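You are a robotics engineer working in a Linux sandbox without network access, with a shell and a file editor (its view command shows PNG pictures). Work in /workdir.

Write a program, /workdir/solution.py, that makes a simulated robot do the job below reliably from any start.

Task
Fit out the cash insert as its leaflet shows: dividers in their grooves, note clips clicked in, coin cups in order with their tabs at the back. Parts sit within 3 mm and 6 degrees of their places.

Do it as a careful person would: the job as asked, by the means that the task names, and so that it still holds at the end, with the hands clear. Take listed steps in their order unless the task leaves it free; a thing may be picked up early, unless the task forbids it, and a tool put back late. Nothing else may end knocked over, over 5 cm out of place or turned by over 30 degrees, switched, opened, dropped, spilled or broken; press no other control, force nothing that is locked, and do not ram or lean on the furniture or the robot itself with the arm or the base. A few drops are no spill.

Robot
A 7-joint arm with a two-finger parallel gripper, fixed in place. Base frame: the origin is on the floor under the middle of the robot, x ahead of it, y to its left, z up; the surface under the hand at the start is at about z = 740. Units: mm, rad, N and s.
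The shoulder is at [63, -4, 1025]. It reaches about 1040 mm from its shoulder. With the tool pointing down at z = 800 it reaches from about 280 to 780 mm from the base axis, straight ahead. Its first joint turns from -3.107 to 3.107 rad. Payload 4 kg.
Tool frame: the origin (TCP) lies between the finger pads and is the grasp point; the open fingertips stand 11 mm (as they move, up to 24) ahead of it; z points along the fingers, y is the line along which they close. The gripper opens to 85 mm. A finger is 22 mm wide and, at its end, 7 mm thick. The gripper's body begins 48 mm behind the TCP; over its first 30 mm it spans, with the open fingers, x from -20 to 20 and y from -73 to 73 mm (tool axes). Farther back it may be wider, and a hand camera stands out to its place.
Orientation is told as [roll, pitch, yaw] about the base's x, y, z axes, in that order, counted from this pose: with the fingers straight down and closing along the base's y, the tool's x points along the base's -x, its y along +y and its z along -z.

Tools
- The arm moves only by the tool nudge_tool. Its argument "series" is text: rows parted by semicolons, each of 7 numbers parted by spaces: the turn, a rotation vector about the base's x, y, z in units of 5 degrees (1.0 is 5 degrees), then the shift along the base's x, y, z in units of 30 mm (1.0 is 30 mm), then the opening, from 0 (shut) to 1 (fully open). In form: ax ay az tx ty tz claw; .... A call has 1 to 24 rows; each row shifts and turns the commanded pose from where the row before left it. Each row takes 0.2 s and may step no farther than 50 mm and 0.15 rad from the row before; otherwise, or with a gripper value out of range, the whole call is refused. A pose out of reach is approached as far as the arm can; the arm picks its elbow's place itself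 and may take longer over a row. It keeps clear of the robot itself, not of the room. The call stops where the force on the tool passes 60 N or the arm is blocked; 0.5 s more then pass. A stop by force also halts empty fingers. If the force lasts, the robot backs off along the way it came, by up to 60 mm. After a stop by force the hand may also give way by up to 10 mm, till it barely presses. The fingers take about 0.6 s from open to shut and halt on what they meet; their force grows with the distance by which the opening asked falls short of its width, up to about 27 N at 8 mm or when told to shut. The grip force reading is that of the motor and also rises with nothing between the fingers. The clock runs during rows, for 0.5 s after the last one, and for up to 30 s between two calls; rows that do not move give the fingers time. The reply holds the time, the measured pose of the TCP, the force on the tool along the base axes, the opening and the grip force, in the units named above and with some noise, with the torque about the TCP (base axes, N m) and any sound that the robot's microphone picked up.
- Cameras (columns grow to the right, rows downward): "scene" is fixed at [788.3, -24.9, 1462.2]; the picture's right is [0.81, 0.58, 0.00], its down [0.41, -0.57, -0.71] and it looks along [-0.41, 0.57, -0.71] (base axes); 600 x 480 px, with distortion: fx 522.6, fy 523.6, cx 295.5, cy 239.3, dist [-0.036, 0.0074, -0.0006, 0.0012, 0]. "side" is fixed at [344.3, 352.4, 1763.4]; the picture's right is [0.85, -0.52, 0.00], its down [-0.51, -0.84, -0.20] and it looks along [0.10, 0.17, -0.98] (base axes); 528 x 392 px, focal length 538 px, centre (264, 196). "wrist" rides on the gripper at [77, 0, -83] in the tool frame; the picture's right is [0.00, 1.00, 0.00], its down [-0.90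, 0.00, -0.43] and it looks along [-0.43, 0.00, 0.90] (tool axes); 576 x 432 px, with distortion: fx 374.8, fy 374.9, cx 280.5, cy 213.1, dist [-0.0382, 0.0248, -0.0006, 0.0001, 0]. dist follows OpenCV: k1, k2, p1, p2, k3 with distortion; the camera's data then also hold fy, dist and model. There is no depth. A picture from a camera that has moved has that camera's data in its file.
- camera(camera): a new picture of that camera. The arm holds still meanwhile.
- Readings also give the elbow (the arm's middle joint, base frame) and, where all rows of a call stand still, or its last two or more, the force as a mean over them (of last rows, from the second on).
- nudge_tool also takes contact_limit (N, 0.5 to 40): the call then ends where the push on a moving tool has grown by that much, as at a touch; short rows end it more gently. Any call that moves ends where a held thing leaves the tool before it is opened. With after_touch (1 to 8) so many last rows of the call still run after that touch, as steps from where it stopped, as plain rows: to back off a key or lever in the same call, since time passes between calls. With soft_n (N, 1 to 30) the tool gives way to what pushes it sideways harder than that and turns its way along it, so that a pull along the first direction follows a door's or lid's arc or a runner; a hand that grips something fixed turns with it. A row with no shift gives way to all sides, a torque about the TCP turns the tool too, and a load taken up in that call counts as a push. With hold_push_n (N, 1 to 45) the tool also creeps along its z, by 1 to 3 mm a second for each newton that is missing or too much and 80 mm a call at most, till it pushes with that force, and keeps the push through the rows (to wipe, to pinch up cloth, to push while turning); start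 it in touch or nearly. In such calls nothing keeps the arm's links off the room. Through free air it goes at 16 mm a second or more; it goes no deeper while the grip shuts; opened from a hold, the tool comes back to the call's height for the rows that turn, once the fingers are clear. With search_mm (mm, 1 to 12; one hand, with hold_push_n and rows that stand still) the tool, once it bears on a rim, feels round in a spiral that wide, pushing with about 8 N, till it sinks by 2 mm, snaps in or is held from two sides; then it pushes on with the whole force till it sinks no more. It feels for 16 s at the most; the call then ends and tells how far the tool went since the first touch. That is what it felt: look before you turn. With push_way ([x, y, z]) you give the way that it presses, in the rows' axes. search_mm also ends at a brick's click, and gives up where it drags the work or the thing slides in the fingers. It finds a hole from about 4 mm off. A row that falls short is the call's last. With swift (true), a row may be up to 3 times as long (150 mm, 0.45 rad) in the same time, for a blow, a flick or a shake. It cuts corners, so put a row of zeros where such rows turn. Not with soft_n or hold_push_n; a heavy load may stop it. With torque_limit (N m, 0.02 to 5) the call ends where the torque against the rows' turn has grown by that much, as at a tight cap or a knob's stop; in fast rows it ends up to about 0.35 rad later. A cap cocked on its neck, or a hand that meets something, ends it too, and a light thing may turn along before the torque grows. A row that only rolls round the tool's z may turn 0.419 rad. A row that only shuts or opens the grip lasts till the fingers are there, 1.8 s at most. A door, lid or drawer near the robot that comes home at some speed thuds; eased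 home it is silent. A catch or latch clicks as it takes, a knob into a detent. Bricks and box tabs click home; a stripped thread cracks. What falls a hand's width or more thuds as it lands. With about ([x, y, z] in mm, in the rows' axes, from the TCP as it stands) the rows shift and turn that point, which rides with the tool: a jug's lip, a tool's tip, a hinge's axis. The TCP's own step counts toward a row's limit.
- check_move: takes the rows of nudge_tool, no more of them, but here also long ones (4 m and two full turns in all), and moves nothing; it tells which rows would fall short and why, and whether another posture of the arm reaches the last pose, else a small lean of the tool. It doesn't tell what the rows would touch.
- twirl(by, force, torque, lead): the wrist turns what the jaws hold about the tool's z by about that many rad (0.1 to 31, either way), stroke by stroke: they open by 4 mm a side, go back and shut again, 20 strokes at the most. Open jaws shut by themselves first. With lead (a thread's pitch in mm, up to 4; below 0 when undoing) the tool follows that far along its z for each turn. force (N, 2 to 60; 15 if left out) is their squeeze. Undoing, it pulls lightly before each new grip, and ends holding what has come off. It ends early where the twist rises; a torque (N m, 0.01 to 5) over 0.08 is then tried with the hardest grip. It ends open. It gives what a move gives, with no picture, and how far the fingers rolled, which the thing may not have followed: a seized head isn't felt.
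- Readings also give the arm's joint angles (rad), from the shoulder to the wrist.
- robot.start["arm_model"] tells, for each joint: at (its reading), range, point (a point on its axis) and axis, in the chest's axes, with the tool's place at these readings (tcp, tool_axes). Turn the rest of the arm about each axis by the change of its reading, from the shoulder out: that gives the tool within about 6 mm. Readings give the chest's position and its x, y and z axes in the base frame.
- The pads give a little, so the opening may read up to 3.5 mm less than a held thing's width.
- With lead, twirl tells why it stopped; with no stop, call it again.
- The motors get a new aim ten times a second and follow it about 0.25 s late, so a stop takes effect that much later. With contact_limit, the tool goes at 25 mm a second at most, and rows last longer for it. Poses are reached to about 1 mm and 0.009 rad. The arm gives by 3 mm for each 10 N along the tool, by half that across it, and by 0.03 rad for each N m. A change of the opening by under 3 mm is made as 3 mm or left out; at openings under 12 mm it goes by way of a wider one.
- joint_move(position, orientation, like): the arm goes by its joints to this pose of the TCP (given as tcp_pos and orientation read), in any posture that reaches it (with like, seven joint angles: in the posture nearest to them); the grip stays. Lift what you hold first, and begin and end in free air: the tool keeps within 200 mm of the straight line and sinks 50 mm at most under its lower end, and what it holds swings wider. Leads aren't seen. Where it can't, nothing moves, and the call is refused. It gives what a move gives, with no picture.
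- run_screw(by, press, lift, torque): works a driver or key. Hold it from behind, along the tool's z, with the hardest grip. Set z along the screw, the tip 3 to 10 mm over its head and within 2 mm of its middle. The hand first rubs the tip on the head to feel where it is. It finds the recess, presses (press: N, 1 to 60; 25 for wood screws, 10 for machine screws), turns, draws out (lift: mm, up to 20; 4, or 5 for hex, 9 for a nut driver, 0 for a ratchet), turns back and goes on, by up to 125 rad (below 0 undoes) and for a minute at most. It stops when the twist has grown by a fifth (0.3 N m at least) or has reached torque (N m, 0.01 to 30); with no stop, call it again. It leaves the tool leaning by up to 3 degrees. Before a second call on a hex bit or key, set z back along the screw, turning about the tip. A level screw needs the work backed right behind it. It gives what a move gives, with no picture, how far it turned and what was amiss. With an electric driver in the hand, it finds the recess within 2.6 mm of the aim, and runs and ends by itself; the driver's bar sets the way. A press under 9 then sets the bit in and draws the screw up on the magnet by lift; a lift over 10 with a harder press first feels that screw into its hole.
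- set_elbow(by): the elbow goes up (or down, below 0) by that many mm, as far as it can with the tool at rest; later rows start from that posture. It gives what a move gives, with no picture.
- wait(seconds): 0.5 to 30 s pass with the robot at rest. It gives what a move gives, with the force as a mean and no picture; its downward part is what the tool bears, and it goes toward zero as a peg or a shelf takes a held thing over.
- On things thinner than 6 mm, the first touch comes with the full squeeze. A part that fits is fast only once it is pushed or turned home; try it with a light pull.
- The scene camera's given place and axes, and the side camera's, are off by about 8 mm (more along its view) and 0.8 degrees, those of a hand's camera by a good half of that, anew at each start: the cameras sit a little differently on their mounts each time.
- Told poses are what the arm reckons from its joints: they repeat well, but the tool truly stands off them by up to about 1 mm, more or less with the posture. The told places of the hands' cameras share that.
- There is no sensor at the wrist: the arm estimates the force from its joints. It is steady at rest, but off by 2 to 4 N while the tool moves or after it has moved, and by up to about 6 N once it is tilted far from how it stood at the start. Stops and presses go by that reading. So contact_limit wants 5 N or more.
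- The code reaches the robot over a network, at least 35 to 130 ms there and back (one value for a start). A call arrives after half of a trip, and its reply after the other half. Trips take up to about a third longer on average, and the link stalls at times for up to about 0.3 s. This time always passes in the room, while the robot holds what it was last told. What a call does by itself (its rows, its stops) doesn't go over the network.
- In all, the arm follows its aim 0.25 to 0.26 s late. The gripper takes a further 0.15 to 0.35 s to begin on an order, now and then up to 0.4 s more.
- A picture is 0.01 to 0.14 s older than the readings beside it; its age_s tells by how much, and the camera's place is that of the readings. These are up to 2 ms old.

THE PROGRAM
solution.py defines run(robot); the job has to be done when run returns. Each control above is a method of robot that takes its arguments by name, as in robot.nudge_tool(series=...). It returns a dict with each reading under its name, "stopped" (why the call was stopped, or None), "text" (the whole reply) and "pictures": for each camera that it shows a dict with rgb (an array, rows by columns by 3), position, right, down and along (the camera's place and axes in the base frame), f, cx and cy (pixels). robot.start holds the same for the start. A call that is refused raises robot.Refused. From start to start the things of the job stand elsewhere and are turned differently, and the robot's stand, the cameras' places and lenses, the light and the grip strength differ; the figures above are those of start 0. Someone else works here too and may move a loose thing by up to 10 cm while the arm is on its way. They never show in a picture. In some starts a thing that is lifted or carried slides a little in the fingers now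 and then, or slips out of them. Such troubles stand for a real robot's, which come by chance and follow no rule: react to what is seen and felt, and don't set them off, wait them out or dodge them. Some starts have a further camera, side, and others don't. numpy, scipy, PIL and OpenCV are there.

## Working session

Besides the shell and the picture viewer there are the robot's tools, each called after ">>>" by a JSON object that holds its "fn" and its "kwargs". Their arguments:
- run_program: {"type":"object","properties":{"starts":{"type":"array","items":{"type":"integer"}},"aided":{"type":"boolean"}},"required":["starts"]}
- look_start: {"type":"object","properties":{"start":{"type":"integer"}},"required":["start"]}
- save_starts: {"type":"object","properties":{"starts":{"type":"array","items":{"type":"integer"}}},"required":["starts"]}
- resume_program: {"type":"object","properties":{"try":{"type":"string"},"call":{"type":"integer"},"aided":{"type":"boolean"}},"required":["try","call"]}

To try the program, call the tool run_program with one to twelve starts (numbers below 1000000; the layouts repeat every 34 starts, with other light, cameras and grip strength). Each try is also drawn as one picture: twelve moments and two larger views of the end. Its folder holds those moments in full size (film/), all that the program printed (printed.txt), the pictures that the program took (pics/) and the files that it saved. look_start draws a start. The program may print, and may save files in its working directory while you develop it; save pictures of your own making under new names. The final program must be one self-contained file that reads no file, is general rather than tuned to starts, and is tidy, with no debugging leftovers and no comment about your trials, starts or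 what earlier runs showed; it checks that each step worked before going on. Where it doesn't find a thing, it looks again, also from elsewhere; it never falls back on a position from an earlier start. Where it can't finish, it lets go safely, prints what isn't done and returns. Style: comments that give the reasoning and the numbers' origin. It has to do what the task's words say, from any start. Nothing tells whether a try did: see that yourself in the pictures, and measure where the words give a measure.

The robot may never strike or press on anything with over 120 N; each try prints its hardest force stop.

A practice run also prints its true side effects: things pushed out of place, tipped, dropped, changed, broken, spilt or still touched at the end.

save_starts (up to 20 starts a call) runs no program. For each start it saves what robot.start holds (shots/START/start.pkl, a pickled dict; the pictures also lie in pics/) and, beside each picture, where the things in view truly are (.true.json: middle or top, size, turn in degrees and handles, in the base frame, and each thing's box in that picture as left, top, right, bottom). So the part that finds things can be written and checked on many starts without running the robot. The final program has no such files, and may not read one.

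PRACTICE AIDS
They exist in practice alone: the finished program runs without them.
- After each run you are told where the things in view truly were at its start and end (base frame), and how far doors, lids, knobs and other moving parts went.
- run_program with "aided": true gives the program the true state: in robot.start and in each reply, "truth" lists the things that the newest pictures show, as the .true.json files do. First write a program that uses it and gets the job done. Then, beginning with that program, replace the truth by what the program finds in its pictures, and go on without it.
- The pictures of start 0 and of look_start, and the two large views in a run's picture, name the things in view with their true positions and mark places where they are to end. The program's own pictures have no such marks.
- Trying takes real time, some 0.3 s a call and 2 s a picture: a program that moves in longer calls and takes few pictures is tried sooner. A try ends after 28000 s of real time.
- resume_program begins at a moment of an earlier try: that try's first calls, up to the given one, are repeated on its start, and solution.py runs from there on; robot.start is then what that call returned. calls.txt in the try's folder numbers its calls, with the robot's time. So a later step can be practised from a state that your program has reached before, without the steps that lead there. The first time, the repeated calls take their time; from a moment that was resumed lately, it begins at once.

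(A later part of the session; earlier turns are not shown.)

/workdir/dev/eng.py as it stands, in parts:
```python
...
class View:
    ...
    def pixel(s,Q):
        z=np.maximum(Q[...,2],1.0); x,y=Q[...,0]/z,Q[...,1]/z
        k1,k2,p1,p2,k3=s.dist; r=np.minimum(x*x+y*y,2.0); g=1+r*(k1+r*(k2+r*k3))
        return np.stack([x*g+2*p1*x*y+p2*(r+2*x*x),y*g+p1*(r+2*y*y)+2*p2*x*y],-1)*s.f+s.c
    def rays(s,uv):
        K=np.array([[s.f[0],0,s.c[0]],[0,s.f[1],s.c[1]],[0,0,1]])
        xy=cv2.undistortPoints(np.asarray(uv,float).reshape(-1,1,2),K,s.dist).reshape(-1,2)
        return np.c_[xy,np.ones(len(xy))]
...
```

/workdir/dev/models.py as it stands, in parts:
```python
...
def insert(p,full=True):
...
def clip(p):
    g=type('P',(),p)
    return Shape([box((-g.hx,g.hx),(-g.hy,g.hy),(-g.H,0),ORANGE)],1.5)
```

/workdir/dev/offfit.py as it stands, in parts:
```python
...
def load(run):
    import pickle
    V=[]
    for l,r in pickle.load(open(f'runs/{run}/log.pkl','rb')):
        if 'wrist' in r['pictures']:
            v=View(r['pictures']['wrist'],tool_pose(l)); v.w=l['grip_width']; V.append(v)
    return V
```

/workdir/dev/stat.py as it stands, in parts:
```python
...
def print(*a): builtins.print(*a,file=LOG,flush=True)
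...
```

```bash
cd /workdir; cat dev/stat.py; cat dev/offfit.py; cat dev/models.py | head -70; cat tmp/mont.py tmp/crop.py tmp/ev.py
```

```text
import numpy as np, cv2, pickle
from scipy.spatial.transform import Rotation
np.set_printoptions(suppress=True,linewidth=200,precision=1)
#ENG
import builtins
LOG=open('log.txt','w')
def print(*a): builtins.print(*a,file=LOG,flush=True)
NAMES=('spare cash insert','note divider','note clip','coin cup')
def job(r): return [t for t in r['truth'] if t['name'] in NAMES]
def tip(w): return 24.3-13.3*((w/85)**2*0.75+(w/85)**6*0.25)
DOWN=np.array([[0,1.,0],[1,0,0],[0,0,-1]])
def hand_R(yaw,tilt): return Rz(yaw)@rotvec([tilt,0,0])@DOWN
def up(T,dz): return pose(T[:3,:3],T[:3,3]+(0,0,dz))
class Arm:
    def __init__(s,robot):
        s.r=robot; s.last=robot.start; s.aim=tool_pose(s.last); s.claw=1.0; s.watch=None
        m=robot.start['arm_model']; s.shoulder=np.array(m['point'][1])+robot.start['chest position']
        s.prev=job(robot.start)
    @property
    def T(s): return tool_pose(s.last)
    def reach(s,T): return np.linalg.norm(apply(T,(0,0,-309.5))-s.shoulder)
    def go(s,*Ts,step=45,width=None,still=1,tag='',**k):
        if width is not None: s.claw=width/85
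        rows=[]; A=s.aim
        for T in Ts:
            d=T[:3,3]-A[:3,3]; rv=Rotation.from_matrix(T[:3,:3]@A[:3,:3].T).as_rotvec()
            n=max(1,int(np.ceil(max(np.linalg.norm(d)/step,np.linalg.norm(rv)/0.14))))
            rows+=[[*rv/n/np.radians(5),*d/n/30,s.claw]]*n; A=T
        rows+=[[0]*6+[s.claw]]*still
        for i in range(0,len(rows),24):
            s.last=s.r.nudge_tool(series='; '.join(' '.join('%.4f'%v for v in r) for r in rows[i:i+24]),**k)
            if s.last['stopped']: break
        s.aim=s.T if s.last['stopped'] else A.copy()
        tr=job(s.last); msg=''
        for i,(a,b) in enumerate(zip(s.prev,tr)):
            if i==s.watch:
                rel=apply(inv(s.T),b['centre'])
                if s.rel is None: s.rel=rel; s.tl=b['tilt']
                if np.linalg.norm(rel-s.rel)>2.5 or abs(b['tilt']-s.tl)>2:
                    msg+=' INHAND %s tilt %d at %s'%(rel-s.rel,b['tilt'],b['centre']); s.rel=rel; s.tl=b['tilt']
            elif np.linalg.norm(np.subtract(a['centre'],b['centre']))>2.5: msg+=' MOVED %s %s %s -> %s %s tilt %s'%(a['name'],a['centre'],a['yaw'],b['centre'],b['yaw'],b['tilt'])
        s.prev=tr
        if msg or s.last['stopped'] and tag!='insert' or 'heard' in s.last or s.watch is not None and s.last['grip_force']<15: print('  ',tag,s.last['clock'],s.last['tcp_pos'],'w',s.last['grip_width'],s.last['grip_force'],(s.last['stopped'] or '')[:50],s.last.get('heard',''),msg)
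        return s.last['stopped']
def grasp_pose(kind,tilt):
    R=hand_R(0,tilt); low=11*np.sin(tilt)
    if kind=='divider': p,w=np.array([0,20*np.tan(tilt),8+low]),3
    if kind=='clip': p,w=np.array([0,6*np.tan(tilt),2+low]),24
    if kind=='cup': p,w=np.array([0,32+6*np.tan(tilt),32+low]),34
    if kind=='wall': p,w=np.array([22.7,12*np.tan(tilt),9+low]),3
    return pose(R,p-R[:,2]*tip(w))
def run(robot):
    a=Arm(robot); TR=job(robot.start)
    tp=lambda i,z:pose(Rz(np.radians(job(a.last)[i]['yaw'])),(*job(a.last)[i]['centre'][:2],z))
    ids=lambda n:[i for i,t in enumerate(TR) if n in t['name']]
    print([len(ids(n)) for n in ('spare','divider','clip','cup')])
    todo=[('divider',i,pose(t=(66.5*k,31.4,6)),20) for i,k in zip(ids('divider'),(-1,0,1))]
    todo+=[('clip',i,pose(t=(66.55*k,113.2,40)),30) for i,k in zip(ids('clip'),(-1.5,-.5,.5,1.5))]
    todo+=[('wall' if k<2 else 'cup',i,pose(t=(53.2*k,-81.4,6)),16 if k<2 else 42) for i,k in zip(ids('cup'),range(-2,3))]
    for kind,i,slot,opening in todo:
      for attempt in range(2):
        part=lambda: tp(i,740)@pose(rotvec([0.05,0,0]),(0,35,38.3)) if kind=='clip' else tp(i,744)
        if job(a.last)[i]['tilt']>10: print('   tilted',job(a.last)[i]); break
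        I=tp(ids('spare')[0],740); T=part()
        for tilt in np.arange(0.2,0.9,0.05):
            G=grasp_pose(kind,tilt)
            if max(a.reach(up(T@G,85)),a.reach(up(I@slot@G,85)))<712: break
        print('==',kind,round(tilt,2),a.last['clock'])
        a.go(up(a.aim,max(0,880-a.aim[2,3])),up(T@G,100),width=opening,tag='to part')
        T=part(); a.go(up(T@G,60),tag='pre'); T=part()
        a.go(T@G,contact_limit=10,step=10,still=0,tag='down')
        a.go(width=0,tag='grip'); a.watch=i; a.rel=None; a.go(tag='grip2')
        Hh=inv(a.T)@T
        for k in range(5):
            if a.go(up(a.aim,17),step=10,still=0,tag='lift%d'%k): break
        if a.last['grip_width']<1: a.watch=None; continue
        A=a.aim; B=up(I@slot@inv(Hh),85)
        for k in range(1,5):
            rv=Rotation.from_matrix(B[:3,:3]@A[:3,:3].T).as_rotvec()
            if a.go(pose(rotvec(rv*k/4)@A[:3,:3],A[:3,3]+(B[:3,3]-A[:3,3])*k/4),still=0,tag='carry%d'%k): break
        if a.last['grip_width']<1: a.watch=None; continue
        I=tp(ids('spare')[0],740); goal=I@slot@inv(Hh)
        a.go(up(goal,65),tag='hover'); a.go(up(goal,-2),step=5,contact_limit=10,still=0,tag='insert')
        if kind=='clip': a.go(up(a.aim,-18),step=4,tag='push'); a.go(a.T)
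        a.watch=None; a.go(width=opening if kind!='wall' else 10,tag='open'); a.go(up(a.aim,70),step=25,tag='away')
        print('   end',job(a.last)[i]['centre'][2],job(a.last)[i]['tilt'])
        break
from models import *
def dimfit(V,build,P,free,objs,X0=None,sched=(8,6,4,3,2,2,2),sv=(0.4,0.002),extra=None,back=BENCH,fixX=False,verbose=True,osig=(50,50,0.5,1e-4,1e-4,1),Dv=None,prior=2.0):
    """objs: list of poses; V: views (v.w opening)"""
    P=dict(P); P0=dict(P); X=np.zeros(6) if X0 is None else np.array(X0,float); objs=[T.copy() for T in objs]; O0=[T.copy() for T in objs]
    Dv=np.zeros((len(V),6)) if Dv is None else Dv.copy(); Do=np.zeros((len(objs),6))
    nf=len(free); no=len(objs); n=nf+6+6*no+6*len(V)
    camf=lambda k,X,d: V[k].told@twist(X)@twist(d)
    for reach in sched:
        sh=build(P); shd=[build({**P,f:P[f]+0.01}) for f in free]
        H=np.zeros((n,n)); g=np.zeros(n); stats=[]
        for k,v in enumerate(V):
            cam=camf(k,X,Dv[k]); scene=[(sh,T) for T in objs]+[(hand_mask(getattr(v,'w',85)),v.hand)]+(extra or [])
            for o,T in enumerate(objs):
                i,uv,nn,u=visible(v,cam,sh,T,scene,back=back)
                if len(i)<3: continue
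                off,st=match(v,uv,nn,u,reach)
                w=np.minimum(st/0.06,1)**2/(1+(off/max(0.5,reach/4))**2)**2
                pts=sh.points[i]; J=np.zeros((len(i),n))
                f=lambda cam,T,p:((v.pixel(apply(inv(cam)@T,p))-uv)*nn).sum(1)
                for a in range(nf): J[:,a]=f(cam,T,shd[a].sample(sh.ei[i],sh.et[i])[0])/0.01
                for a in range(6):
                    e=np.zeros(6); e[a]=1e-4
                    J[:,nf+a]=J[:,nf+6+6*no+6*k+a]=f(cam@twist(e),T,pts)/1e-4
                    J[:,nf+6+6*o+a]=f(cam,T@twist(e),pts)/1e-4
                H+=J.T@(J*w[:,None]); g+=J.T@(w*off); stats.append((np.sum(w*off**2),w.sum(),len(i)))
        sig=np.r_[[prior]*nf,[1e-5]*6 if fixX else [5]*3+[0.01]*3,list(osig)*no,([sv[0]]*3+[sv[1]]*3)*len(V)]
        cur=np.r_[[P[f]-P0[f] for f in free],X*(not fixX),Do.ravel(),Dv.ravel()]
        Hp=H+np.diag(1/sig**2); d=np.linalg.solve(Hp,g-cur/sig**2)
        for a,f in enumerate(free): P[f]+=d[a]
        X+=d[nf:nf+6]; Do+=d[nf+6:nf+6+6*no].reshape(-1,6); Dv+=d[nf+6+6*no:].reshape(-1,6)
        objs=[T@twist(x) for T,x in zip(O0,Do)]
        s=np.sum(stats,0)
        if verbose: print(reach,'rms %.3f  w %.0f/%d'%(np.sqrt(s[0]/s[1]),s[1],s[2]))
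    sd=np.sqrt(np.diag(np.linalg.inv(Hp)))
    if verbose:
        print({f:(round(float(P[f]),2),round(float(sd[a]),2)) for a,f in enumerate(free)}); print('X',X[:3].round(2),np.degrees(X[3:]).round(3))
        for T in objs: print('obj',T[:3,3].round(2),Rotation.from_matrix(T[:3,:3]).as_euler('xyz',degrees=True).round(2))
    return P,X,objs,Dv,[camf(k,X,Dv[k]) for k in range(len(V))]
def sheet(ims,cols,out):
    ims=list(ims)
    while len(ims)%cols: ims.append(np.zeros_like(ims[0]))
    cv2.imwrite(out,np.vstack([np.hstack(ims[i:i+cols]) for i in range(0,len(ims),cols)]))
def load(run):
    import pickle
    V=[]
    for l,r in pickle.load(open(f'runs/{run}/log.pkl','rb')):
        if 'wrist' in r['pictures']:
            v=View(r['pictures']['wrist'],tool_pose(l)); v.w=l['grip_width']; V.append(v)
    return V
from eng import *
DARK=(88,86,86); CREAM=(205,200,180); HIDE=(np.nan,)*3
INS=dict(hw=138,wall=5,back=126.5,rail=100,H=40,floor=3,front=-121,fin=-116,fplate=-124,Hp=40,hwp=138,m0=-43,m1=-36,Hm=30,Hf=40,
  sp=66.8,sy=113,sw=7.2,sd=4.2,gp=66.8,gi=2,go=5,gl=6,gh=29,gh2=29,bp=53,bw=1,bh=6)
def insert(p,full=True):
    g=type('P',(),p); S=[]
    S.append(box((-g.hw,g.hw),(g.front,g.back),(0,g.floor),DARK))
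    for s in (-1,1): S.append(box(sorted((s*g.hw,s*(g.hw-g.wall))),(g.front,g.rail),(0,g.H),DARK))
    S.append(box((-g.hw,g.hw),(g.front,g.fin),(0,g.Hf),DARK,full))
    S.append(box((-g.hwp,g.hwp),(g.fplate,g.front),(0,g.Hp),CREAM,full))
    S.append(box((-g.hw,g.hw),(g.rail,g.sy-g.sd),(0,g.H),DARK))
    S.append(box((-g.hw,g.hw),(g.sy+g.sd,g.back),(0,g.H),DARK))
    xs=[-g.hw]+[k*g.sp+d for k in (-1.5,-.5,.5,1.5) for d in (-g.sw,g.sw)]+[g.hw]
    for a,b in zip(xs[::2],xs[1::2]): S.append(box((a,b),(g.sy-g.sd,g.sy+g.sd),(0,g.H),DARK))
    for k in (-1.5,-.5,.5,1.5): S.append(box((k*g.sp-g.sw,k*g.sp+g.sw),(g.sy-g.sd,g.sy+g.sd),(0,g.H-12),(44,43,43),False))
    S.append(box((-g.hw+g.wall,g.hw-g.wall),(g.m0,g.m1),(0,g.Hm),DARK,full))
    for k in (-1,0,1):
        for s in (-1,1):
            x=sorted((k*g.gp+s*g.gi,k*g.gp+s*g.go))
            S.append(box(x,(g.m1,g.m1+g.gl),(0,g.gh),DARK,full)); S.append(box(x,(g.rail-g.gl,g.rail),(0,g.gh2),DARK,full))
    for k in (-1.5,-.5,.5,1.5): S.append(box((k*g.bp-g.bw,k*g.bp+g.bw),(g.fin,g.m0),(0,g.bh),DARK,full))
    return Shape(S)
def tip(w): return 24.3-13.3*((w/85)**2*0.75+(w/85)**6*0.25)
def hand_mask(w):
    h=w/2; S=[]; z=tip(w)
    for s in (-1,1):
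        ring=lambda x,y0,y1,z:[(-x,s*y0,z),(x,s*y0,z),(x,s*y1,z),(-x,s*y1,z)]
        S.append(Solid(ring(13,h-2,h+10,z+2),ring(13,h-2,h+20,z-37),HIDE,False))
        S.append(Solid(ring(16,h-2,h+30,z-35),ring(22,h-2,h+60,z-80),HIDE,False))
    return Shape(S)
def overlay(view,cam,scene,scale=2,gamma=0.6,items=None):
    im=(255*(cv2.resize(view.rgb,None,fx=scale,fy=scale,interpolation=cv2.INTER_CUBIC)/255.)**gamma).astype(np.uint8)[...,::-1].copy()
    for shape,T in (items or scene):
        if len(shape.points)==0: continue
        i,uv,n,u=visible(view,cam,shape,T,scene)
        if not len(i): continue
        off,st=match(view,uv,n,u,3)
        for p,o,s in zip(uv,off,st):
            c=(0,255,0) if abs(o)<0.6 and s>0.02 else (0,200,255) if abs(o)<1.5 and s>0.02 else (0,0,255)
            cv2.circle(im,tuple(np.round(((p+0.5)*scale-0.5)*16).astype(int)),16,c,-1,cv2.LINE_AA,4)
    return im
TRAY=(112,113,116); ORANGE=(235,135,60); STEEL=(200,200,190)
COLS=dict(white=(205,202,190),yellow=(190,150,25),green=(50,125,60),blue=(50,95,165),red=(165,45,45))
CUP=dict(hx=24.8,hy=35.8,wall=2.4,H=30,bx=24,by=35,tw=18,t0=33.2,t1=35.4,Ht=50)
def cup(p,colour):
    g=type('P',(),p); S=[]
    inner=tuple(0.8*c for c in colour)
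    S.append(box((-g.bx+1,g.bx-1),(-g.by+1,g.by-1),(0,2),inner,False))
    for s in (-1,1):
        r=lambda a,b,z:[(s*a,-b+2,z),(s*a,b-2,z),(s*(a-g.wall),b-2,z),(s*(a-g.wall),-b+2,z)]
        S.append(Solid(r(g.bx,g.by,0),r(g.hx,g.hy,g.H),colour))
        r=lambda a,b,z:[(-a+2,s*b,z),(a-2,s*b,z),(a-2,s*(b-g.wall),z),(-a+2,s*(b-g.wall),z)]
        S.append(Solid(r(g.bx,g.by,0),r(g.hx,g.hy,g.H),colour))
    S.append(box((-g.tw,g.tw),(g.t0,g.t1),(g.H-1,g.Ht),colour))
    return Shape(S,2.0)
DIV=dict(t=1.5,L=67.5,H=50,cy=48,cz=36,by=1.5,bz=2)
def divider(p):
    g=type('P',(),p)
    half=[(g.L-g.by,0),(g.L,g.bz),(g.L,g.cz),(g.cy,g.H)]
    return Shape([plate((-g.t,g.t),half+[(-y,z) for y,z in half[::-1]],STEEL)],2.0)
CLIP=dict(hx=12,hy=10,H=18)
def clip(p):
    g=type('P',(),p)
    return Shape([box((-g.hx,g.hx),(-g.hy,g.hy),(-g.H,0),ORANGE)],1.5)
import cv2, numpy as np, sys
def mont(files, cols, out, scale=1.0, size=None):
    ims=[cv2.imread(f) for f in files]
    ims=[i if i is not None else np.zeros((100,100,3),np.uint8) for i in ims]
    if size is None: size=(int(ims[0].shape[1]*scale),int(ims[0].shape[0]*scale))
    ims=[cv2.resize(i,size,interpolation=cv2.INTER_AREA if scale<1 else cv2.INTER_CUBIC) for i in ims]
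    while len(ims)%cols: ims.append(np.zeros_like(ims[0]))
    cv2.imwrite(out,np.vstack([np.hstack(ims[i:i+cols]) for i in range(0,len(ims),cols)]))
if __name__=='__main__':
    mont(sys.argv[4:],int(sys.argv[2]),sys.argv[1],float(sys.argv[3]))
import cv2,numpy as np
def crop(f,x0,y0,w,h,s,gamma=1.0):
    im=cv2.imread(f)[y0:y0+h,x0:x0+w]
    im=cv2.resize(im,None,fx=s,fy=s,interpolation=cv2.INTER_CUBIC)
    return (255*(im/255.)**gamma).astype(np.uint8)
import re,sys
run=sys.argv[1]
for s in sys.argv[2:]:
  print('START',s); cur=None; n=0
  for l in open(f'runs/{run}_start{s}/log.txt').read().splitlines()[1:]:
    if l.startswith('=='): cur=l; n=0; continue
    if 'snap' in l and 'MOVED' not in l: continue
    if l.startswith('   end') or l.startswith('   open') or l.startswith('   away') or l.startswith('   insert') or l.startswith('   push') or re.match(r'\s+[0-9]',l): continue
    m=re.search(r'INHAND \[([^\]]*)\] tilt (\d+)',l)
    if m and 'MOVED' not in l and max(abs(float(x)) for x in m.group(1).split())<1.6 and int(m.group(2))<2: continue
    n+=1
    if n<=3: print(cur[3:],'|',re.sub(r'\s+',' ',l).replace('.0','').replace('stopped in row','stop').replace('the force on the tool changed','F')[:170])
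```

View /workdir/start0/pics/000_scene.png

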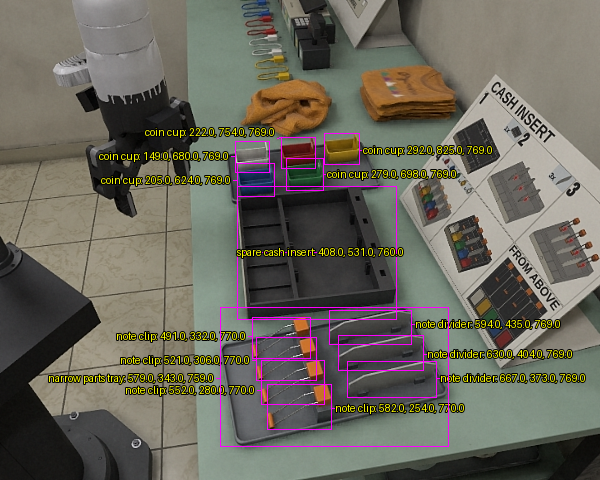

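```bash
cd /workdir; python3 - <<'E'
import pickle,json,numpy as np
s=pickle.load(open('shots/0/start.pkl','rb'))
print({k:(v if k not in('pictures','text','arm_model') else '') for k,v in s.items()})
print(s['arm_model'])
for k,p in s['pictures'].items(): print(k,{a:b for a,b in p.items() if a!='rgb'})
print(json.load(open('shots/0/pics/000_scene.true.json')))
E
```

```text
{'stopped': None, 'text': '', 'clock': 0.0, 'tcp_pos': [346.9, 275.5, 1041.4], 'orientation': [0.0, 0.0, -0.002], 'wrist_force': [0.0, 0.0, 0.0], 'wrist_torque': [0.0, 0.0, 0.0], 'grip_width': 85.3, 'grip_force': 0.0, 'joint angles': [0.66, 0.232, -0.129, 1.609, 0.03, 1.302, 2.346], 'elbow': [139.0, 54.9, 1433.9], 'chest position': [-0.0, 0.2, 1024.9], 'chest axes': [[1.0, 0.0, 0.0], [0.0, 1.0, 0.0], [0.0, 0.0, 1.0]], 'pictures': '', 'arm_model': ''}
{'at': [0.65904, 0.23248, -0.12968, 1.60954, 0.03019, 1.30132, 2.3459], 'range': [[-3.05433, 3.05433], [-2.19911, 2.19911], [-3.05433, 3.05433], [0.03491, 2.53073], [-3.05433, 3.05433], [-2.04204, 2.04204], [-3.05433, 3.05433]], 'point': [[60.0, 0.0, -128.4], [63.3, -4.3, 0.0], [105.5, 20.4, 204.7], [139.3, 54.6, 409.6], [275.7, 202.3, 354.4], [347.2, 275.2, 326.2], [347.0, 275.5, 158.8]], 'axis': [[0.0, 0.0, 1.0], [-0.6123, 0.7906, 0.0], [-0.1821, -0.1411, -0.9731], [-0.7067, 0.7069, 0.0298], [-0.6761, -0.6872, 0.266], [-0.7127, 0.7015, 0.0007], [0.0003, -0.0007, 1.0]], 'slides': [False, False, False, False, False, False, False], 'tcp': [347.0, 275.6, 16.7], 'tool_axes': [[-1.0, 0.0023, 0.0003], [0.0023, 1.0, 0.0007], [-0.0003, 0.0007, -1.0]]}
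scene {'position': array([ 788.3,  -24.9, 1462.2]), 'right': array([0.8111, 0.5849, 0.    ]), 'down': array([ 0.4125, -0.5721, -0.7089]), 'along': array([-0.4146,  0.575 , -0.7053]), 'f': 522.6, 'cx': 295.5, 'cy': 239.3, 'fy': 523.6, 'dist': array([-0.036 ,  0.0074, -0.0006,  0.0012,  0.    ]), 'model': 'radial', 'age_s': 0.089}
wrist {'position': array([ 270. ,  275.6, 1124.4]), 'right': array([2.1e-03, 1.0e+00, 9.0e-04]), 'down': array([ 0.9027, -0.0023,  0.4302]), 'along': array([ 4.302e-01, -2.000e-04, -9.027e-01]), 'f': 374.8, 'cx': 280.5, 'cy': 213.1, 'fy': 374.9, 'dist': array([-0.0382,  0.0248, -0.0006,  0.0001,  0.    ]), 'model': 'radial', 'age_s': 0.038}
side {'position': array([ 344.3,  352.4, 1763.4]), 'right': array([ 0.8548, -0.5189,  0.    ]), 'down': array([-0.5088, -0.8382, -0.1961]), 'along': array([ 0.1018,  0.1677, -0.9806]), 'f': 538.5, 'cx': 264.0, 'cy': 196.0, 'age_s': 0.113}
{'time_s': 0.0, 'things': [{'name': 'spare cash insert', 'centre': [408.0, 531.0, 760.0], 'size': [276.0, 253.0, 40.0], 'yaw': -46.0, 'tilt': 0, 'foot_top_z': [740.0, 780.0], 'box': [237, 186, 396, 319]}, {'name': 'note divider', 'centre': [594.0, 435.0, 769.0], 'size': [3.0, 135.0, 50.0], 'yaw': -40.0, 'tilt': 0, 'foot_top_z': [744.0, 794.0], 'box': [329, 310, 411, 344]}, {'name': 'note divider', 'centre': [630.0, 404.0, 769.0], 'size': [3.0, 135.0, 50.0], 'yaw': -40.0, 'tilt': 0, 'foot_top_z': [744.0, 794.0], 'box': [338, 335, 423, 370]}, {'name': 'note divider', 'centre': [667.0, 373.0, 769.0], 'size': [3.0, 135.0, 50.0], 'yaw': -40.0, 'tilt': 0, 'foot_top_z': [744.0, 794.0], 'box': [347, 361, 436, 397]}, {'name': 'coin cup', 'centre': [149.0, 680.0, 769.0], 'size': [50.0, 72.0, 50.0], 'yaw': -45.0, 'tilt': 0, 'foot_top_z': [744.0, 794.0], 'box': [235, 141, 269, 172]}, {'name':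 'coin cup', 'centre': [292.0, 825.0, 769.0], 'size': [50.0, 72.0, 50.0], 'yaw': -45.0, 'tilt': 0, 'foot_top_z': [744.0, 794.0], 'box': [324, 133, 359, 164]}, {'name': 'coin cup', 'centre': [279.0, 698.0, 769.0], 'size': [50.0, 72.0, 50.0], 'yaw': -45.0, 'tilt': 0, 'foot_top_z': [744.0, 794.0], 'box': [286, 158, 323, 190]}, {'name': 'coin cup', 'centre': [205.0, 624.0, 769.0], 'size': [50.0, 72.0, 50.0], 'yaw': -45.0, 'tilt': 0, 'foot_top_z': [744.0, 794.0], 'box': [237, 163, 274, 196]}, {'name': 'coin cup', 'centre': [222.0, 754.0, 769.0], 'size': [50.0, 72.0, 50.0], 'yaw': -45.0, 'tilt': 0, 'foot_top_z': [744.0, 794.0], 'box': [281, 137, 315, 168]}, {'name': 'note clip', 'centre': [491.0, 332.0, 770.0], 'size': [24.0, 92.0, 48.0], 'yaw': -40.0, 'tilt': 3, 'foot_top_z': [744.0, 797.0], 'box': [252, 317, 310, 358]}, {'name': 'note clip', 'centre': [521.0, 306.0, 770.0], 'size': [24.0, 92.0, 48.0], 'yaw': -40.0, 'tilt': 3, 'foot_top_z': [744.0, 797.0], 'box': [256, 337, 316, 380]}, {'name': 'note clip', 'centre': [552.0, 280.0, 770.0], 'size': [24.0, 92.0, 48.0], 'yaw': -40.0, 'tilt': 3, 'foot_top_z': [744.0, 797.0], 'box': [261, 360, 324, 404]}, {'name': 'note clip', 'centre': [582.0, 254.0, 770.0], 'size': [24.0, 92.0, 48.0], 'yaw': -40.0, 'tilt': 3, 'foot_top_z': [744.0, 797.0], 'box': [267, 384, 331, 429]}, {'name': 'narrow parts tray', 'centre': [579.0, 343.0, 759.0], 'size': [170.0, 320.0, 38.0], 'yaw': -40.0, 'tilt': 0, 'foot_top_z': [740.0, 778.0], 'box': [220, 307, 448, 446]}]}
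```

```bash
cd /workdir; python3 tmp/ev.py 009 0 1 3 4 5 | grep -E "INHAND|START" | cut -c1-170; python3 tmp/ev.py 010 0 1 3 5 6 7 8 9 10 | grep -E "INHAND|START" | cut -c1-170
```

```text
START 0
START 0
cup 0.45 304.7 |  lift2 318.5 [238.3, 771, 851.4] w 34 26.2 INHAND [-0.4 0.8 2.1] tilt 3 at [222, 755, 818]
START 1
divider 0.2 51.8 |  lift0 61.8 [626.9, 378.1, 793.8] w 2.9 22.9 INHAND [-3.9 -0.8 16.4] tilt 0 at [627, 379, 769]
divider 0.2 51.8 |  carry3 68.8 [437, 461.3, 863.2] w 2.9 22.9 INHAND [-1.2 -0. 6.3] tilt 1 at [437, 462, 832]
clip 0.2 76.2 |  carry3 91.9 [343.1, 587.2, 890.9] w 24 27.7 INHAND [0.4 0.2 4.5] tilt 5 at [324, 566, 854]
wall 0.2 244.1 |  lift0 254 [196, 664.3, 809.7] w 0 22.2 INHAND [-4.1 -0.2 16.1] tilt 0 at [177, 708, 769]
wall 0.2 244.1 |  lift1 255 [195.4, 664.3, 827.2] w 0 22.4 INHAND [-3.8 0.4 17.1] tilt 0 at [177, 708, 769]
wall 0.2 257.9 |  lift0 266.1 [194.2, 665.7, 809.8] w 0 22.6 INHAND [-3.8 -0.3 16. ] tilt 0 at [178, 708, 769]
wall 0.2 257.9 |  lift1 267.1 [194.3, 665.3, 826.9] w 0 22.9 INHAND [-3.8 -0.4 16.7] tilt 0 at [178, 708, 769]
cup 0.4 294.3 |  lift0 303.8 [180, 670.8, 811.3] w 3.1 22.9 MOVED coin cup [179, 707, 769] -40 -> [180, 707, 786] -40 tilt 0 INHAND [-5.8 -0.3 15.7] tilt 0 at [115, 760, 
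cup 0.4 294.3 |  lift1 304.8 [179.5, 670.7, 828.6] w 3.1 23 MOVED coin cup [180, 707, 786] -40 -> [180, 707, 803] -40 tilt 0 INHAND [-5.5 0.3 16.4] tilt 0 at [115, 760, 7
cup 0.4 294.3 |  lift2 306.5 [179.2, 670.6, 844.7] w 3.1 22.7 MOVED coin cup [180, 707, 803] -40 -> [179, 707, 819] -40 tilt 0 INHAND [-5.2 0.2 15.2] tilt 0 at [115, 760,
START 3
START 5
wall 0.2 206.2 |  carry4 225.7 [250.7, 524.2, 864.6] w 2.7 18.1 INHAND [-1.1 0.6 7.1] tilt 3 at [239, 544, 849]
START 6
divider 0.2 26.4 |  lift1 36.8 [620.9, 319.5, 810.8] w 2.8 29.2 INHAND [-6.8 0.3 33. ] tilt 0 at [621, 319, 770]
divider 0.2 26.4 |  carry3 42.6 [465, 452.2, 861.1] w 2.8 28.8 INHAND [0.3 0.5 3.4] tilt 1 at [466, 452, 817]
clip 0.2 157.3 |  carry3 173.3 [555.7, 412.5, 890.2] w 24 34 INHAND [0.5 0.2 4.4] tilt 5 at [535, 389, 853]
wall 0.2 208.8 |  lift1 219 [256, 716.3, 813] w 2.8 29 INHAND [ 0.1 -0.2 3.9] tilt 3 at [242, 735, 799]
cup 0.2 279.5 |  carry4 297.9 [433.6, 361.4, 889.4] w 34 34 INHAND [0.7 0.5 3.2] tilt 5 at [416, 342, 854]
START 7
clip 0.2 78.5 |  carry4 95.7 [291.7, 636.4, 890.7] w 24 39.5 INHAND [ 1.2 -0.4 4.6] tilt 5 at [269, 617, 854]
clip 0.2 105.9 |  carry1 121 [411.6, 348.4, 899.2] w 24 39.8 INHAND [0.4 1. 3.1] tilt 3 at [392, 326, 854]
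wall 0.2 243.6 |  carry4 260.6 [221.4, 421, 867.9] w 2.7 34.4 INHAND [-0.4 0.6 3.7] tilt 2 at [209, 440, 854]
wall 0.2 243.6 |  hover 261.6 [221.5, 420.4, 847.6] w 2.7 34.9 INHAND [-0.2 -0.6 2.7] tilt 2 at [209, 440, 831]
START 8
START 9
wall 0.2 243.4 |  carry4 260.5 [345.5, 373, 866.2] w 2.7 30 INHAND [-1.3 0.1 4.5] tilt 2 at [329, 389, 852]
START 10
divider 0.2 0.0 |  carry2 19.7 [498.8, 446.8, 865.7] w 2.7 21.2 INHAND [-1.2 0.6 5.8] tilt 1 at [499, 446, 850]
divider 0.2 30.0 |  carry3 47.2 [468.2, 434.9, 864.2] w 0 20.9 INHAND [-33.5 -11.2 63.2] tilt 27 at [447, 429, 787]
divider 0.2 30.0 |  carry4 47.7 [461.7, 437.8, 863.8] w 0 21 stop 1: the held thing left the tool; th INHAND [-3.4 -7.5 21.4] tilt 90 at [436, 438, 765]
cup 0.2 293.2 |  lift0 305.3 [135, 661.2, 816.2] w 0 18.6 INHAND [-4.1 -0.2 16.7] tilt 0 at [96, 619, 769]Traceback (most recent call last):
  File "/workdir/tmp/ev.py", line 5, in <module>
    for l in open(f'runs/{run}_start{s}/log.txt').read().splitlines()[1:]:
             ~~~~^^^^^^^^^^^^^^^^^^^^^^^^^^^^^^^^
FileNotFoundError: [Errno 2] No such file or directory: 'runs/009_start0/log.txt'
```

```bash
cd /workdir; python3 tmp/mont.py tmp/a.png 6 0.5 $(for i in $(seq 0 29); do echo shots/$i/pics/000_scene.png; done)
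```

```text
(no output)
```

View /workdir/tmp/a.png

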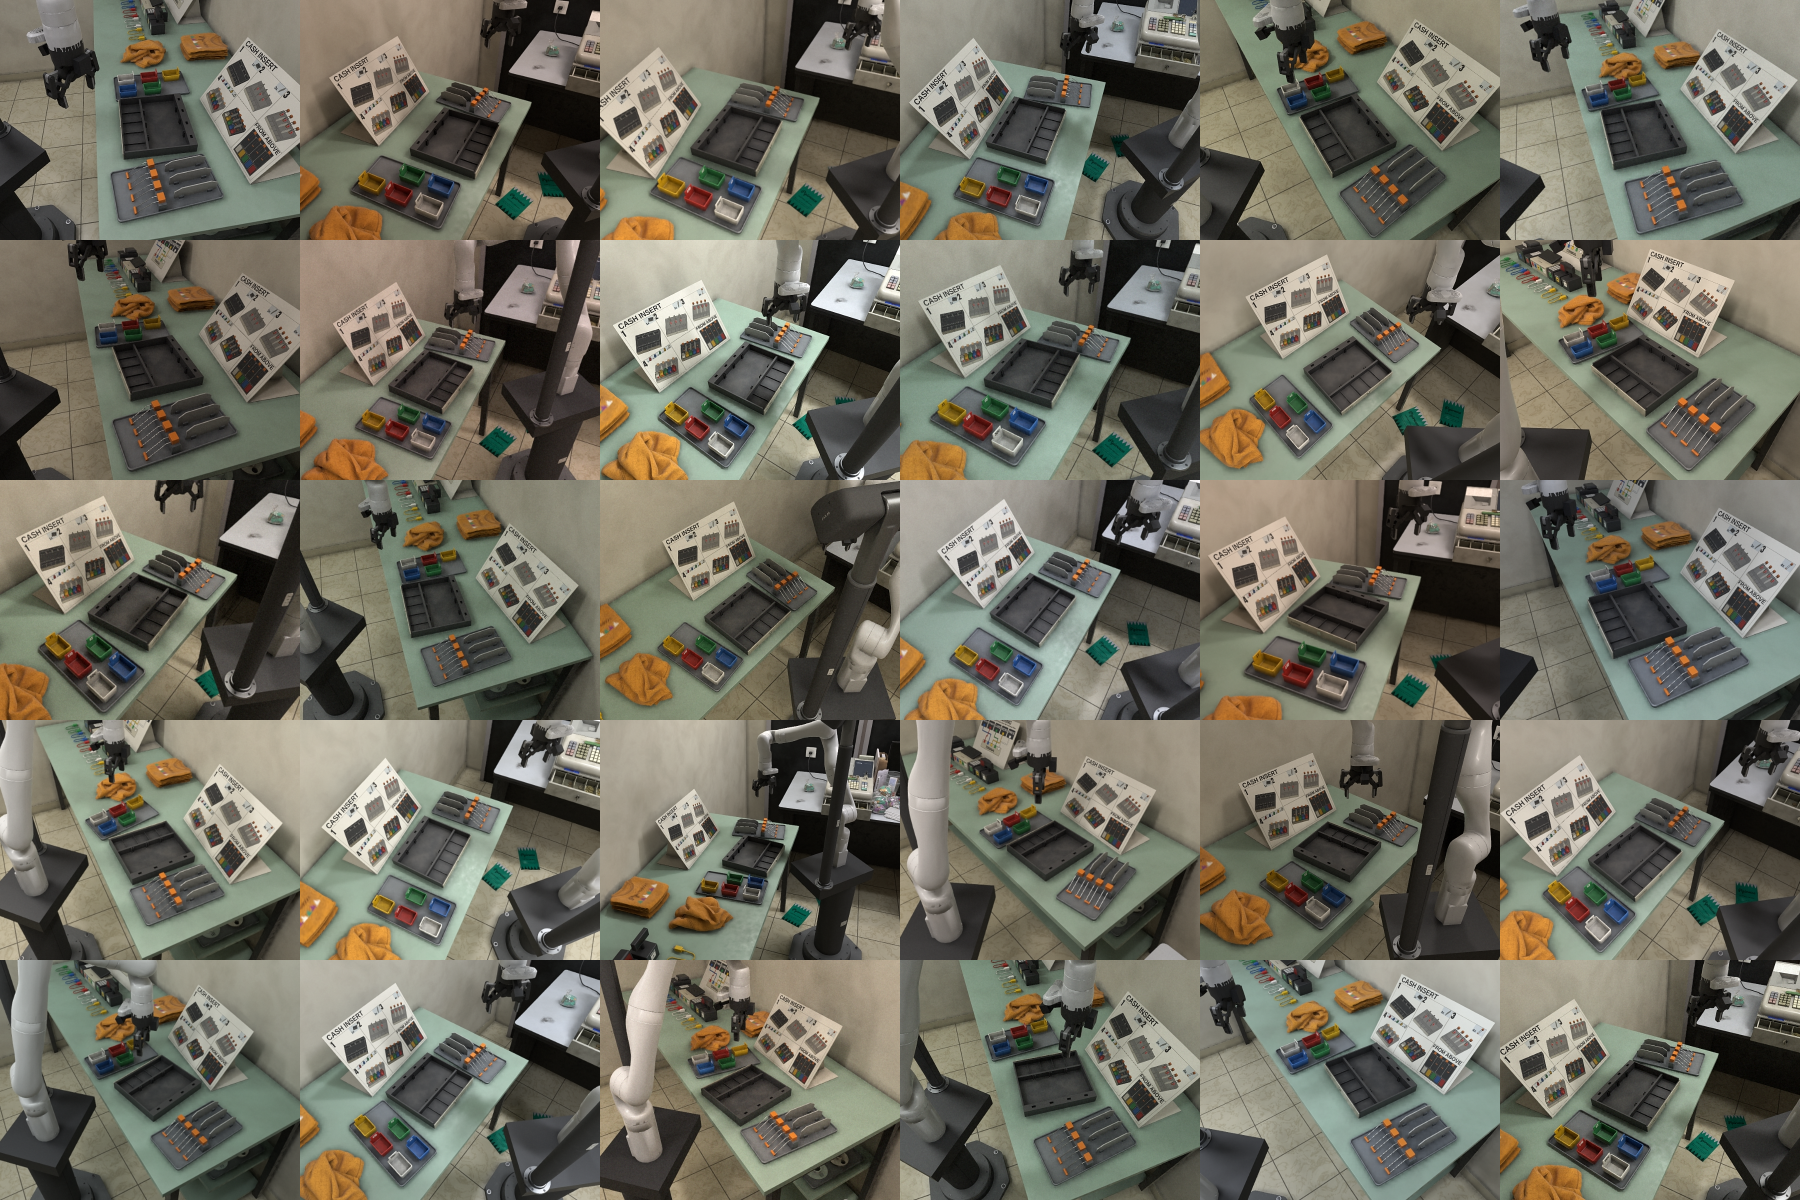

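```bash
cd /workdir; mkdir -p src; cat > src/a_geo.py <<'E'
"""Fits out the cash insert as its leaflet shows: dividers, note clips, coin cups.

Every thing is known by a small model of convex solids. A coarse search over colour maps
proposes poses, and fitting the model's edges to the wrist pictures makes them exact.
Lengths are mm, angles rad, forces N. A pose is a 4 x 4 matrix. A thing's own frame has
x to the right, y to the back and z up, as it sits in the insert.
"""
import cv2
import numpy as np
from scipy.spatial.transform import Rotation


# ---------------------------------------------------------------- poses

def turn(vector):
    return Rotation.from_rotvec(vector).as_matrix()


def turn_vector(R):
    return Rotation.from_matrix(R).as_rotvec()


def pose(R=np.eye(3), t=(0, 0, 0)):
    T = np.eye(4)
    T[:3, :3], T[:3, 3] = R, t
    return T


def inv(T):
    return pose(T[:3, :3].T, -T[:3, :3].T @ T[:3, 3])


def apply(T, points):
    return np.asarray(points, float) @ T[:3, :3].T + T[:3, 3]


def nudge(v):
    """The pose of a shift v[:3] and a turn v[3:]."""
    return pose(turn(v[3:]), v[:3])


def shifted(T, by):
    return pose(T[:3, :3], T[:3, 3] + by)


def raised(T, by):
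    return shifted(T, (0, 0, by))


def apart(A, B):
    """Distance and angle between two poses."""
    return (np.linalg.norm(A[:3, 3] - B[:3, 3]),
            np.linalg.norm(turn_vector(A[:3, :3].T @ B[:3, :3])))


def wrap(angle):
    return (angle + np.pi) % (2 * np.pi) - np.pi


# ---------------------------------------------------------------- models

class Solid:
    """A convex solid between two rings of corners."""

    def __init__(self, lower, upper, colour, edges=True):
        lower, upper = np.array(lower, float), np.array(upper, float)
        self.corners = np.vstack([lower, upper])
        self.colour = colour
        sides = list(zip(lower, np.roll(lower, -1, 0), upper))
        self.planes = []
        for a, b, c in [lower[:3], upper[:3]] + sides:
            normal = np.cross(b - a, c - a)
            normal *= np.sign(normal @ (a - self.corners.mean(0))) / np.linalg.norm(normal)
            self.planes.append([*normal, normal @ a])
        rings = [e for ring in (lower, upper) for e in zip(ring, np.roll(ring, -1, 0))]
        self.edges = rings + list(zip(lower, upper)) if edges else []


def box(x, y, z, colour, edges=True):
    ring = [(x[0], y[0]), (x[1], y[0]), (x[1], y[1]), (x[0], y[1])]
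    return Solid([(*p, z[0]) for p in ring], [(*p, z[1]) for p in ring], colour, edges)


def prism(half_width, outline, colour, edges=True):
    """An outline in y and z, drawn out along x."""
    return Solid([(-half_width, *p) for p in outline], [(half_width, *p) for p in outline],
                 colour, edges)


class Shape:
    """Solids, with points spread along their edges."""

    def __init__(self, solids, spacing=3.0):
        most = max(len(s.planes) for s in solids)
        self.planes = np.array([s.planes + s.planes[:1] * (most - len(s.planes))
                                for s in solids], np.float32)
        self.colours = np.array([s.colour for s in solids], float)
        self.corners = np.vstack([s.corners for s in solids])
        self.low, self.high = self.corners.min(0), self.corners.max(0)
        self.middle = (self.low + self.high) / 2
        points, ways = [], []
        for a, b in (e for s in solids for e in s.edges):
            length = np.linalg.norm(b - a)
            count = max(1, int(length / spacing)) if length > 2.5 else 0
            points += [a + (b - a) * (k + 0.5) / count for k in range(count)]
            ways += [(b - a) / length] * count
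        self.points, self.ways = np.array(points), np.array(ways)

    def distance(self, points):
        """About how far points lie outside the shape; below 0 inside."""
        planes = self.planes.transpose(1, 0, 2)
        beyond = planes[..., :3] @ np.asarray(points, np.float32).T - planes[..., 3:]
        return beyond.max(0).min(0)

    def cast(self, origin, rays):
        """Which rays pass near the shape; their depth, normal and colour where they hit."""
        normals = self.planes[..., :3]
        with np.errstate(divide='ignore', invalid='ignore'):
            a, b = (self.low - origin) / rays, (self.high - origin) / rays
            near = np.flatnonzero(np.minimum(a, b).max(1) <= np.maximum(a, b).min(1))
            slope = normals.transpose(1, 0, 2) @ rays[near].astype(np.float32).T
            depth = (self.planes[..., 3] - normals @ origin.astype(np.float32)).T[..., None] / slope
        entries = np.where(slope < 0, depth, -np.inf)
        enter, leave = entries.max(0), np.where(slope >= 0, depth, np.inf).min(0)
        enter[(enter > leave) | (enter <= 0)] = np.inf
        solid, ray = enter.argmin(0), np.arange(len(near))
        face = entries[:, solid, ray].argmax(0)
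        return near, enter[solid, ray], normals[solid, face], self.colours[solid]
E
cat > tmp/ti.py <<'E'
import sys,pickle,json,time
exec(open('src/a_geo.py').read())
sys.path.insert(0,'dev')
from eng import View
def search(views, paint, body, rests, centre, radius, cell, count, yaws=72):
    n=int(radius/cell); line=np.arange(-n,n+1)*cell
    ground=np.stack(np.meshgrid(line,line,[0.0]),-1)[:,:,0]+centre
    maps=[paint(v) for v in views]
    best=np.full(ground.shape[:2],-np.inf); which=np.zeros(best.shape,int); poses=[]
    for rest,levels in rests:
        hulls=[]
        for z in levels:
            hull=np.full(best.shape,np.nan,np.float32)
            for v,m in zip(views,maps):
                uv=v.pixel(apply(inv(v.cam),ground+(0,0,z))).astype(np.float32)
                hull=np.fmin(hull,cv2.remap(m,uv[...,0],uv[...,1],cv2.INTER_LINEAR,borderValue=np.nan))
            hulls.append(np.nan_to_num(hull,nan=0.3))
        k=int(np.linalg.norm(body.high-body.low)/2/cell)+7; l=np.arange(-k,k+1)*cell
        patch=np.stack(np.meshgrid(l,l,[0.0]),-1).reshape(-1,3)
        for yaw in np.arange(yaws)*2*np.pi/yaws:
            T=pose(turn([0,0,yaw]))@rest
            ins=[(body.distance(apply(inv(T),patch+(0,0,z)))<cell/2).reshape(2*k+1,-1).astype(np.uint8) for z in levels]
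            d=np.array([cv2.distanceTransform(1-m,cv2.DIST_L2,3) for m in ins])
            inside,ring=d==0,(d>1.5)&(d<5)
            w=(inside/inside.sum()-ring/ring.sum()).astype(np.float32)
            score=sum(cv2.filter2D(h,-1,t,borderType=cv2.BORDER_REPLICATE) for h,t in zip(hulls,w))
            which[score>best]=len(poses); best=np.maximum(best,score); poses.append(T)
    out=[]
    for _ in range(count):
        i=np.unravel_index(best.argmax(),best.shape)
        out.append((best[i],shifted(poses[which[i]],ground[i])))
        best[np.linalg.norm(ground-ground[i],axis=2)<10*cell]=-np.inf
    return out
body=Shape([box((-138,138),(-126,126),(0,40),(0,0,0))])
def dark(v):
    g=np.log(v.img.mean(2)+8); return np.clip((np.median(g)-g)/0.7,0,1).astype(np.float32)
for s in range(34):
    st=pickle.load(open(f'shots/{s}/start.pkl','rb'))
    tr=[t for n in ('scene','wrist') for t in json.load(open(f'shots/{s}/pics/000_{n}.true.json'))['things'] if 'spare' in t['name']][0]
    line=f'{s:2d} '; t0=time.time()
    for n,p in st['pictures'].items():
        v=View(p); v.cam=v.told
        c=search([v],dark,body,[(np.eye(4),[20])],np.array([*st['tcp_pos'][:2],740]),700,8,3,36)
        d=[np.linalg.norm(T[:2,3]-tr['centre'][:2]) for _,T in c]; k=int(np.argmin(d))
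        line+=f" | {n} rank{k} d{d[k]:4.0f} s{c[k][0]:.2f} other{c[1 if k==0 else 0][0]:.2f} yaw{(np.degrees(np.arctan2(c[k][1][1,0],c[k][1][0,0]))-tr['yaw']+45)%90-45:4.0f}"
    print(line, '%.1f'%(time.time()-t0))
E
python3 tmp/ti.py
```

```text
 0  | scene rank0 d  17 s0.64 other0.56 yaw   6 | wrist rank2 d  17 s0.27 other0.43 yaw  -4 | side rank0 d   9 s0.62 other0.48 yaw  -4 0.2
 1  | scene rank0 d  12 s0.62 other0.52 yaw   2 | wrist rank0 d 501 s0.41 other0.40 yaw  42 | side rank0 d  12 s0.72 other0.42 yaw   2 0.2
 2  | scene rank0 d  11 s0.55 other0.49 yaw   4 | wrist rank2 d 418 s0.26 other0.31 yaw -36 | side rank0 d   7 s0.65 other0.43 yaw   4 0.2
 3  | scene rank1 d  20 s0.49 other0.55 yaw  -4 | wrist rank1 d 360 s0.36 other0.38 yaw -24 | side rank0 d  23 s0.58 other0.49 yaw  -4 0.2
 4  | scene rank0 d  22 s0.61 other0.54 yaw   6 | wrist rank1 d   9 s0.30 other0.36 yaw   6 | side rank0 d  20 s0.48 other0.41 yaw   6 0.2
 5  | scene rank0 d  30 s0.73 other0.48 yaw  -1 | wrist rank0 d  20 s0.42 other0.35 yaw  -1 | side rank0 d   2 s0.80 other0.43 yaw  -1 0.2
 6  | scene rank0 d  13 s0.67 other0.47 yaw   3 | wrist rank1 d 342 s0.34 other0.43 yaw -37 | side rank0 d  16 s0.54 other0.54 yaw   3 0.2
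 7  | scene rank0 d  30 s0.60 other0.47 yaw   0 | wrist rank1 d 367 s0.28 other0.34 yaw  30 | side rank2 d  17 s0.45 other0.47 yaw   0 0.2
 8  | scene rank1 d  18 s0.49 other0.49 yaw   3 | wrist rank1 d 349 s0.31 other0.35 yaw -37 | side rank1 d   2 s0.53 other0.54 yaw   3 0.2
 9  | scene rank0 d  14 s0.57 other0.51 yaw  -1 | wrist rank1 d 367 s0.36 other0.42 yaw -21 | side rank0 d  20 s0.76 other0.41 yaw  -1 0.2
10  | scene rank0 d  20 s0.70 other0.44 yaw  -3 | wrist rank2 d 507 s0.31 other0.38 yaw -33 | side rank0 d  15 s0.62 other0.46 yaw  -3 0.2
11  | scene rank0 d   3 s0.69 other0.47 yaw   5 | wrist rank1 d  17 s0.31 other0.36 yaw   5 | side rank0 d  22 s0.53 other0.45 yaw   5 0.2
12  | scene rank0 d  12 s0.57 other0.50 yaw   1 | wrist rank0 d 534 s0.35 other0.34 yaw   1 | side rank0 d  13 s0.61 other0.34 yaw   1 0.2
13  | scene rank0 d  24 s0.68 other0.53 yaw  -2 | wrist rank2 d  17 s0.25 other0.30 yaw  -2 | side rank0 d  19 s0.62 other0.40 yaw  -2 0.2
14  | scene rank0 d   4 s0.59 other0.45 yaw   4 | wrist rank1 d 415 s0.22 other0.27 yaw  24 | side rank0 d  14 s0.62 other0.37 yaw   4 0.2
15  | scene rank0 d   7 s0.65 other0.42 yaw  -1 | wrist rank2 d 365 s0.33 other0.43 yaw -31 | side rank0 d   7 s0.82 other0.39 yaw  -1 0.2
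16  | scene rank0 d   5 s0.59 other0.47 yaw   4 | wrist rank2 d 370 s0.28 other0.41 yaw -26 | side rank0 d   7 s0.73 other0.49 yaw   4 0.2
17  | scene rank0 d   8 s0.60 other0.49 yaw  -3 | wrist rank2 d 244 s0.32 other0.41 yaw  -3 | side rank0 d  12 s0.55 other0.46 yaw  -3 0.2
18  | scene rank0 d  23 s0.72 other0.48 yaw   4 | wrist rank2 d  12 s0.34 other0.40 yaw   4 | side rank0 d   8 s0.67 other0.56 yaw   4 0.2
19  | scene rank0 d   8 s0.59 other0.51 yaw  -4 | wrist rank1 d 460 s0.29 other0.39 yaw -34 | side rank0 d  21 s0.73 other0.42 yaw  -4 0.2
20  | scene rank2 d 102 s0.46 other0.49 yaw   2 | wrist rank0 d 490 s0.31 other0.29 yaw  -8 | side rank0 d   8 s0.56 other0.50 yaw   2 0.2
21  | scene rank0 d  11 s0.65 other0.45 yaw   3 | wrist rank0 d  11 s0.40 other0.39 yaw   3 | side rank1 d   9 s0.45 other0.50 yaw   3 0.2
22  | scene rank0 d  23 s0.71 other0.49 yaw  -3 | wrist rank2 d   4 s0.35 other0.39 yaw  -3 | side rank0 d 176 s0.46 other0.37 yaw  -3 0.2
23  | scene rank0 d  11 s0.59 other0.44 yaw  -1 | wrist rank0 d 531 s0.38 other0.33 yaw   9 | side rank0 d   7 s0.70 other0.42 yaw  -1 0.2
24  | scene rank0 d  15 s0.74 other0.49 yaw   3 | wrist rank0 d   8 s0.29 other0.28 yaw  -7 | side rank1 d  22 s0.60 other0.63 yaw  -7 0.2
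25  | scene rank0 d  20 s0.54 other0.48 yaw   2 | wrist rank0 d 420 s0.38 other0.36 yaw  32 | side rank0 d   7 s0.55 other0.54 yaw   2 0.2
26  | scene rank0 d  12 s0.69 other0.44 yaw  -5 | wrist rank2 d  19 s0.29 other0.38 yaw  -5 | side rank1 d  39 s0.40 other0.43 yaw   5 0.2
27  | scene rank0 d  19 s0.76 other0.40 yaw   1 | wrist rank0 d 545 s0.48 other0.34 yaw  11 | side rank0 d  17 s0.47 other0.36 yaw  11 0.2
28  | scene rank0 d  19 s0.78 other0.43 yaw   0 | wrist rank2 d  27 s0.31 other0.33 yaw -10 | side rank0 d  18 s0.74 other0.48 yaw   0 0.2
29  | scene rank0 d  12 s0.58 other0.44 yaw  -1 | wrist rank2 d 510 s0.35 other0.39 yaw -31 | side rank0 d   9 s0.73 other0.41 yaw  -1 0.2
30  | scene rank0 d  47 s0.58 other0.47 yaw   3 | wrist rank1 d  16 s0.34 other0.43 yaw   3 | side rank0 d  11 s0.72 other0.51 yaw   3 0.2
31  | scene rank0 d  16 s0.70 other0.50 yaw  -1 | wrist rank1 d  16 s0.39 other0.45 yaw  -1 | side rank0 d 194 s0.51 other0.40 yaw  29 0.2
32  | scene rank0 d  28 s0.69 other0.51 yaw   0 | wrist rank1 d   6 s0.33 other0.37 yaw   0 | side rank0 d  74 s0.45 other0.45 yaw  10 0.2
33  | scene rank0 d  36 s0.54 other0.47 yaw  -1 | wrist rank1 d 400 s0.38 other0.48 yaw -31 | side rank0 d   3 s0.64 other0.50 yaw  -1 0.2
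```

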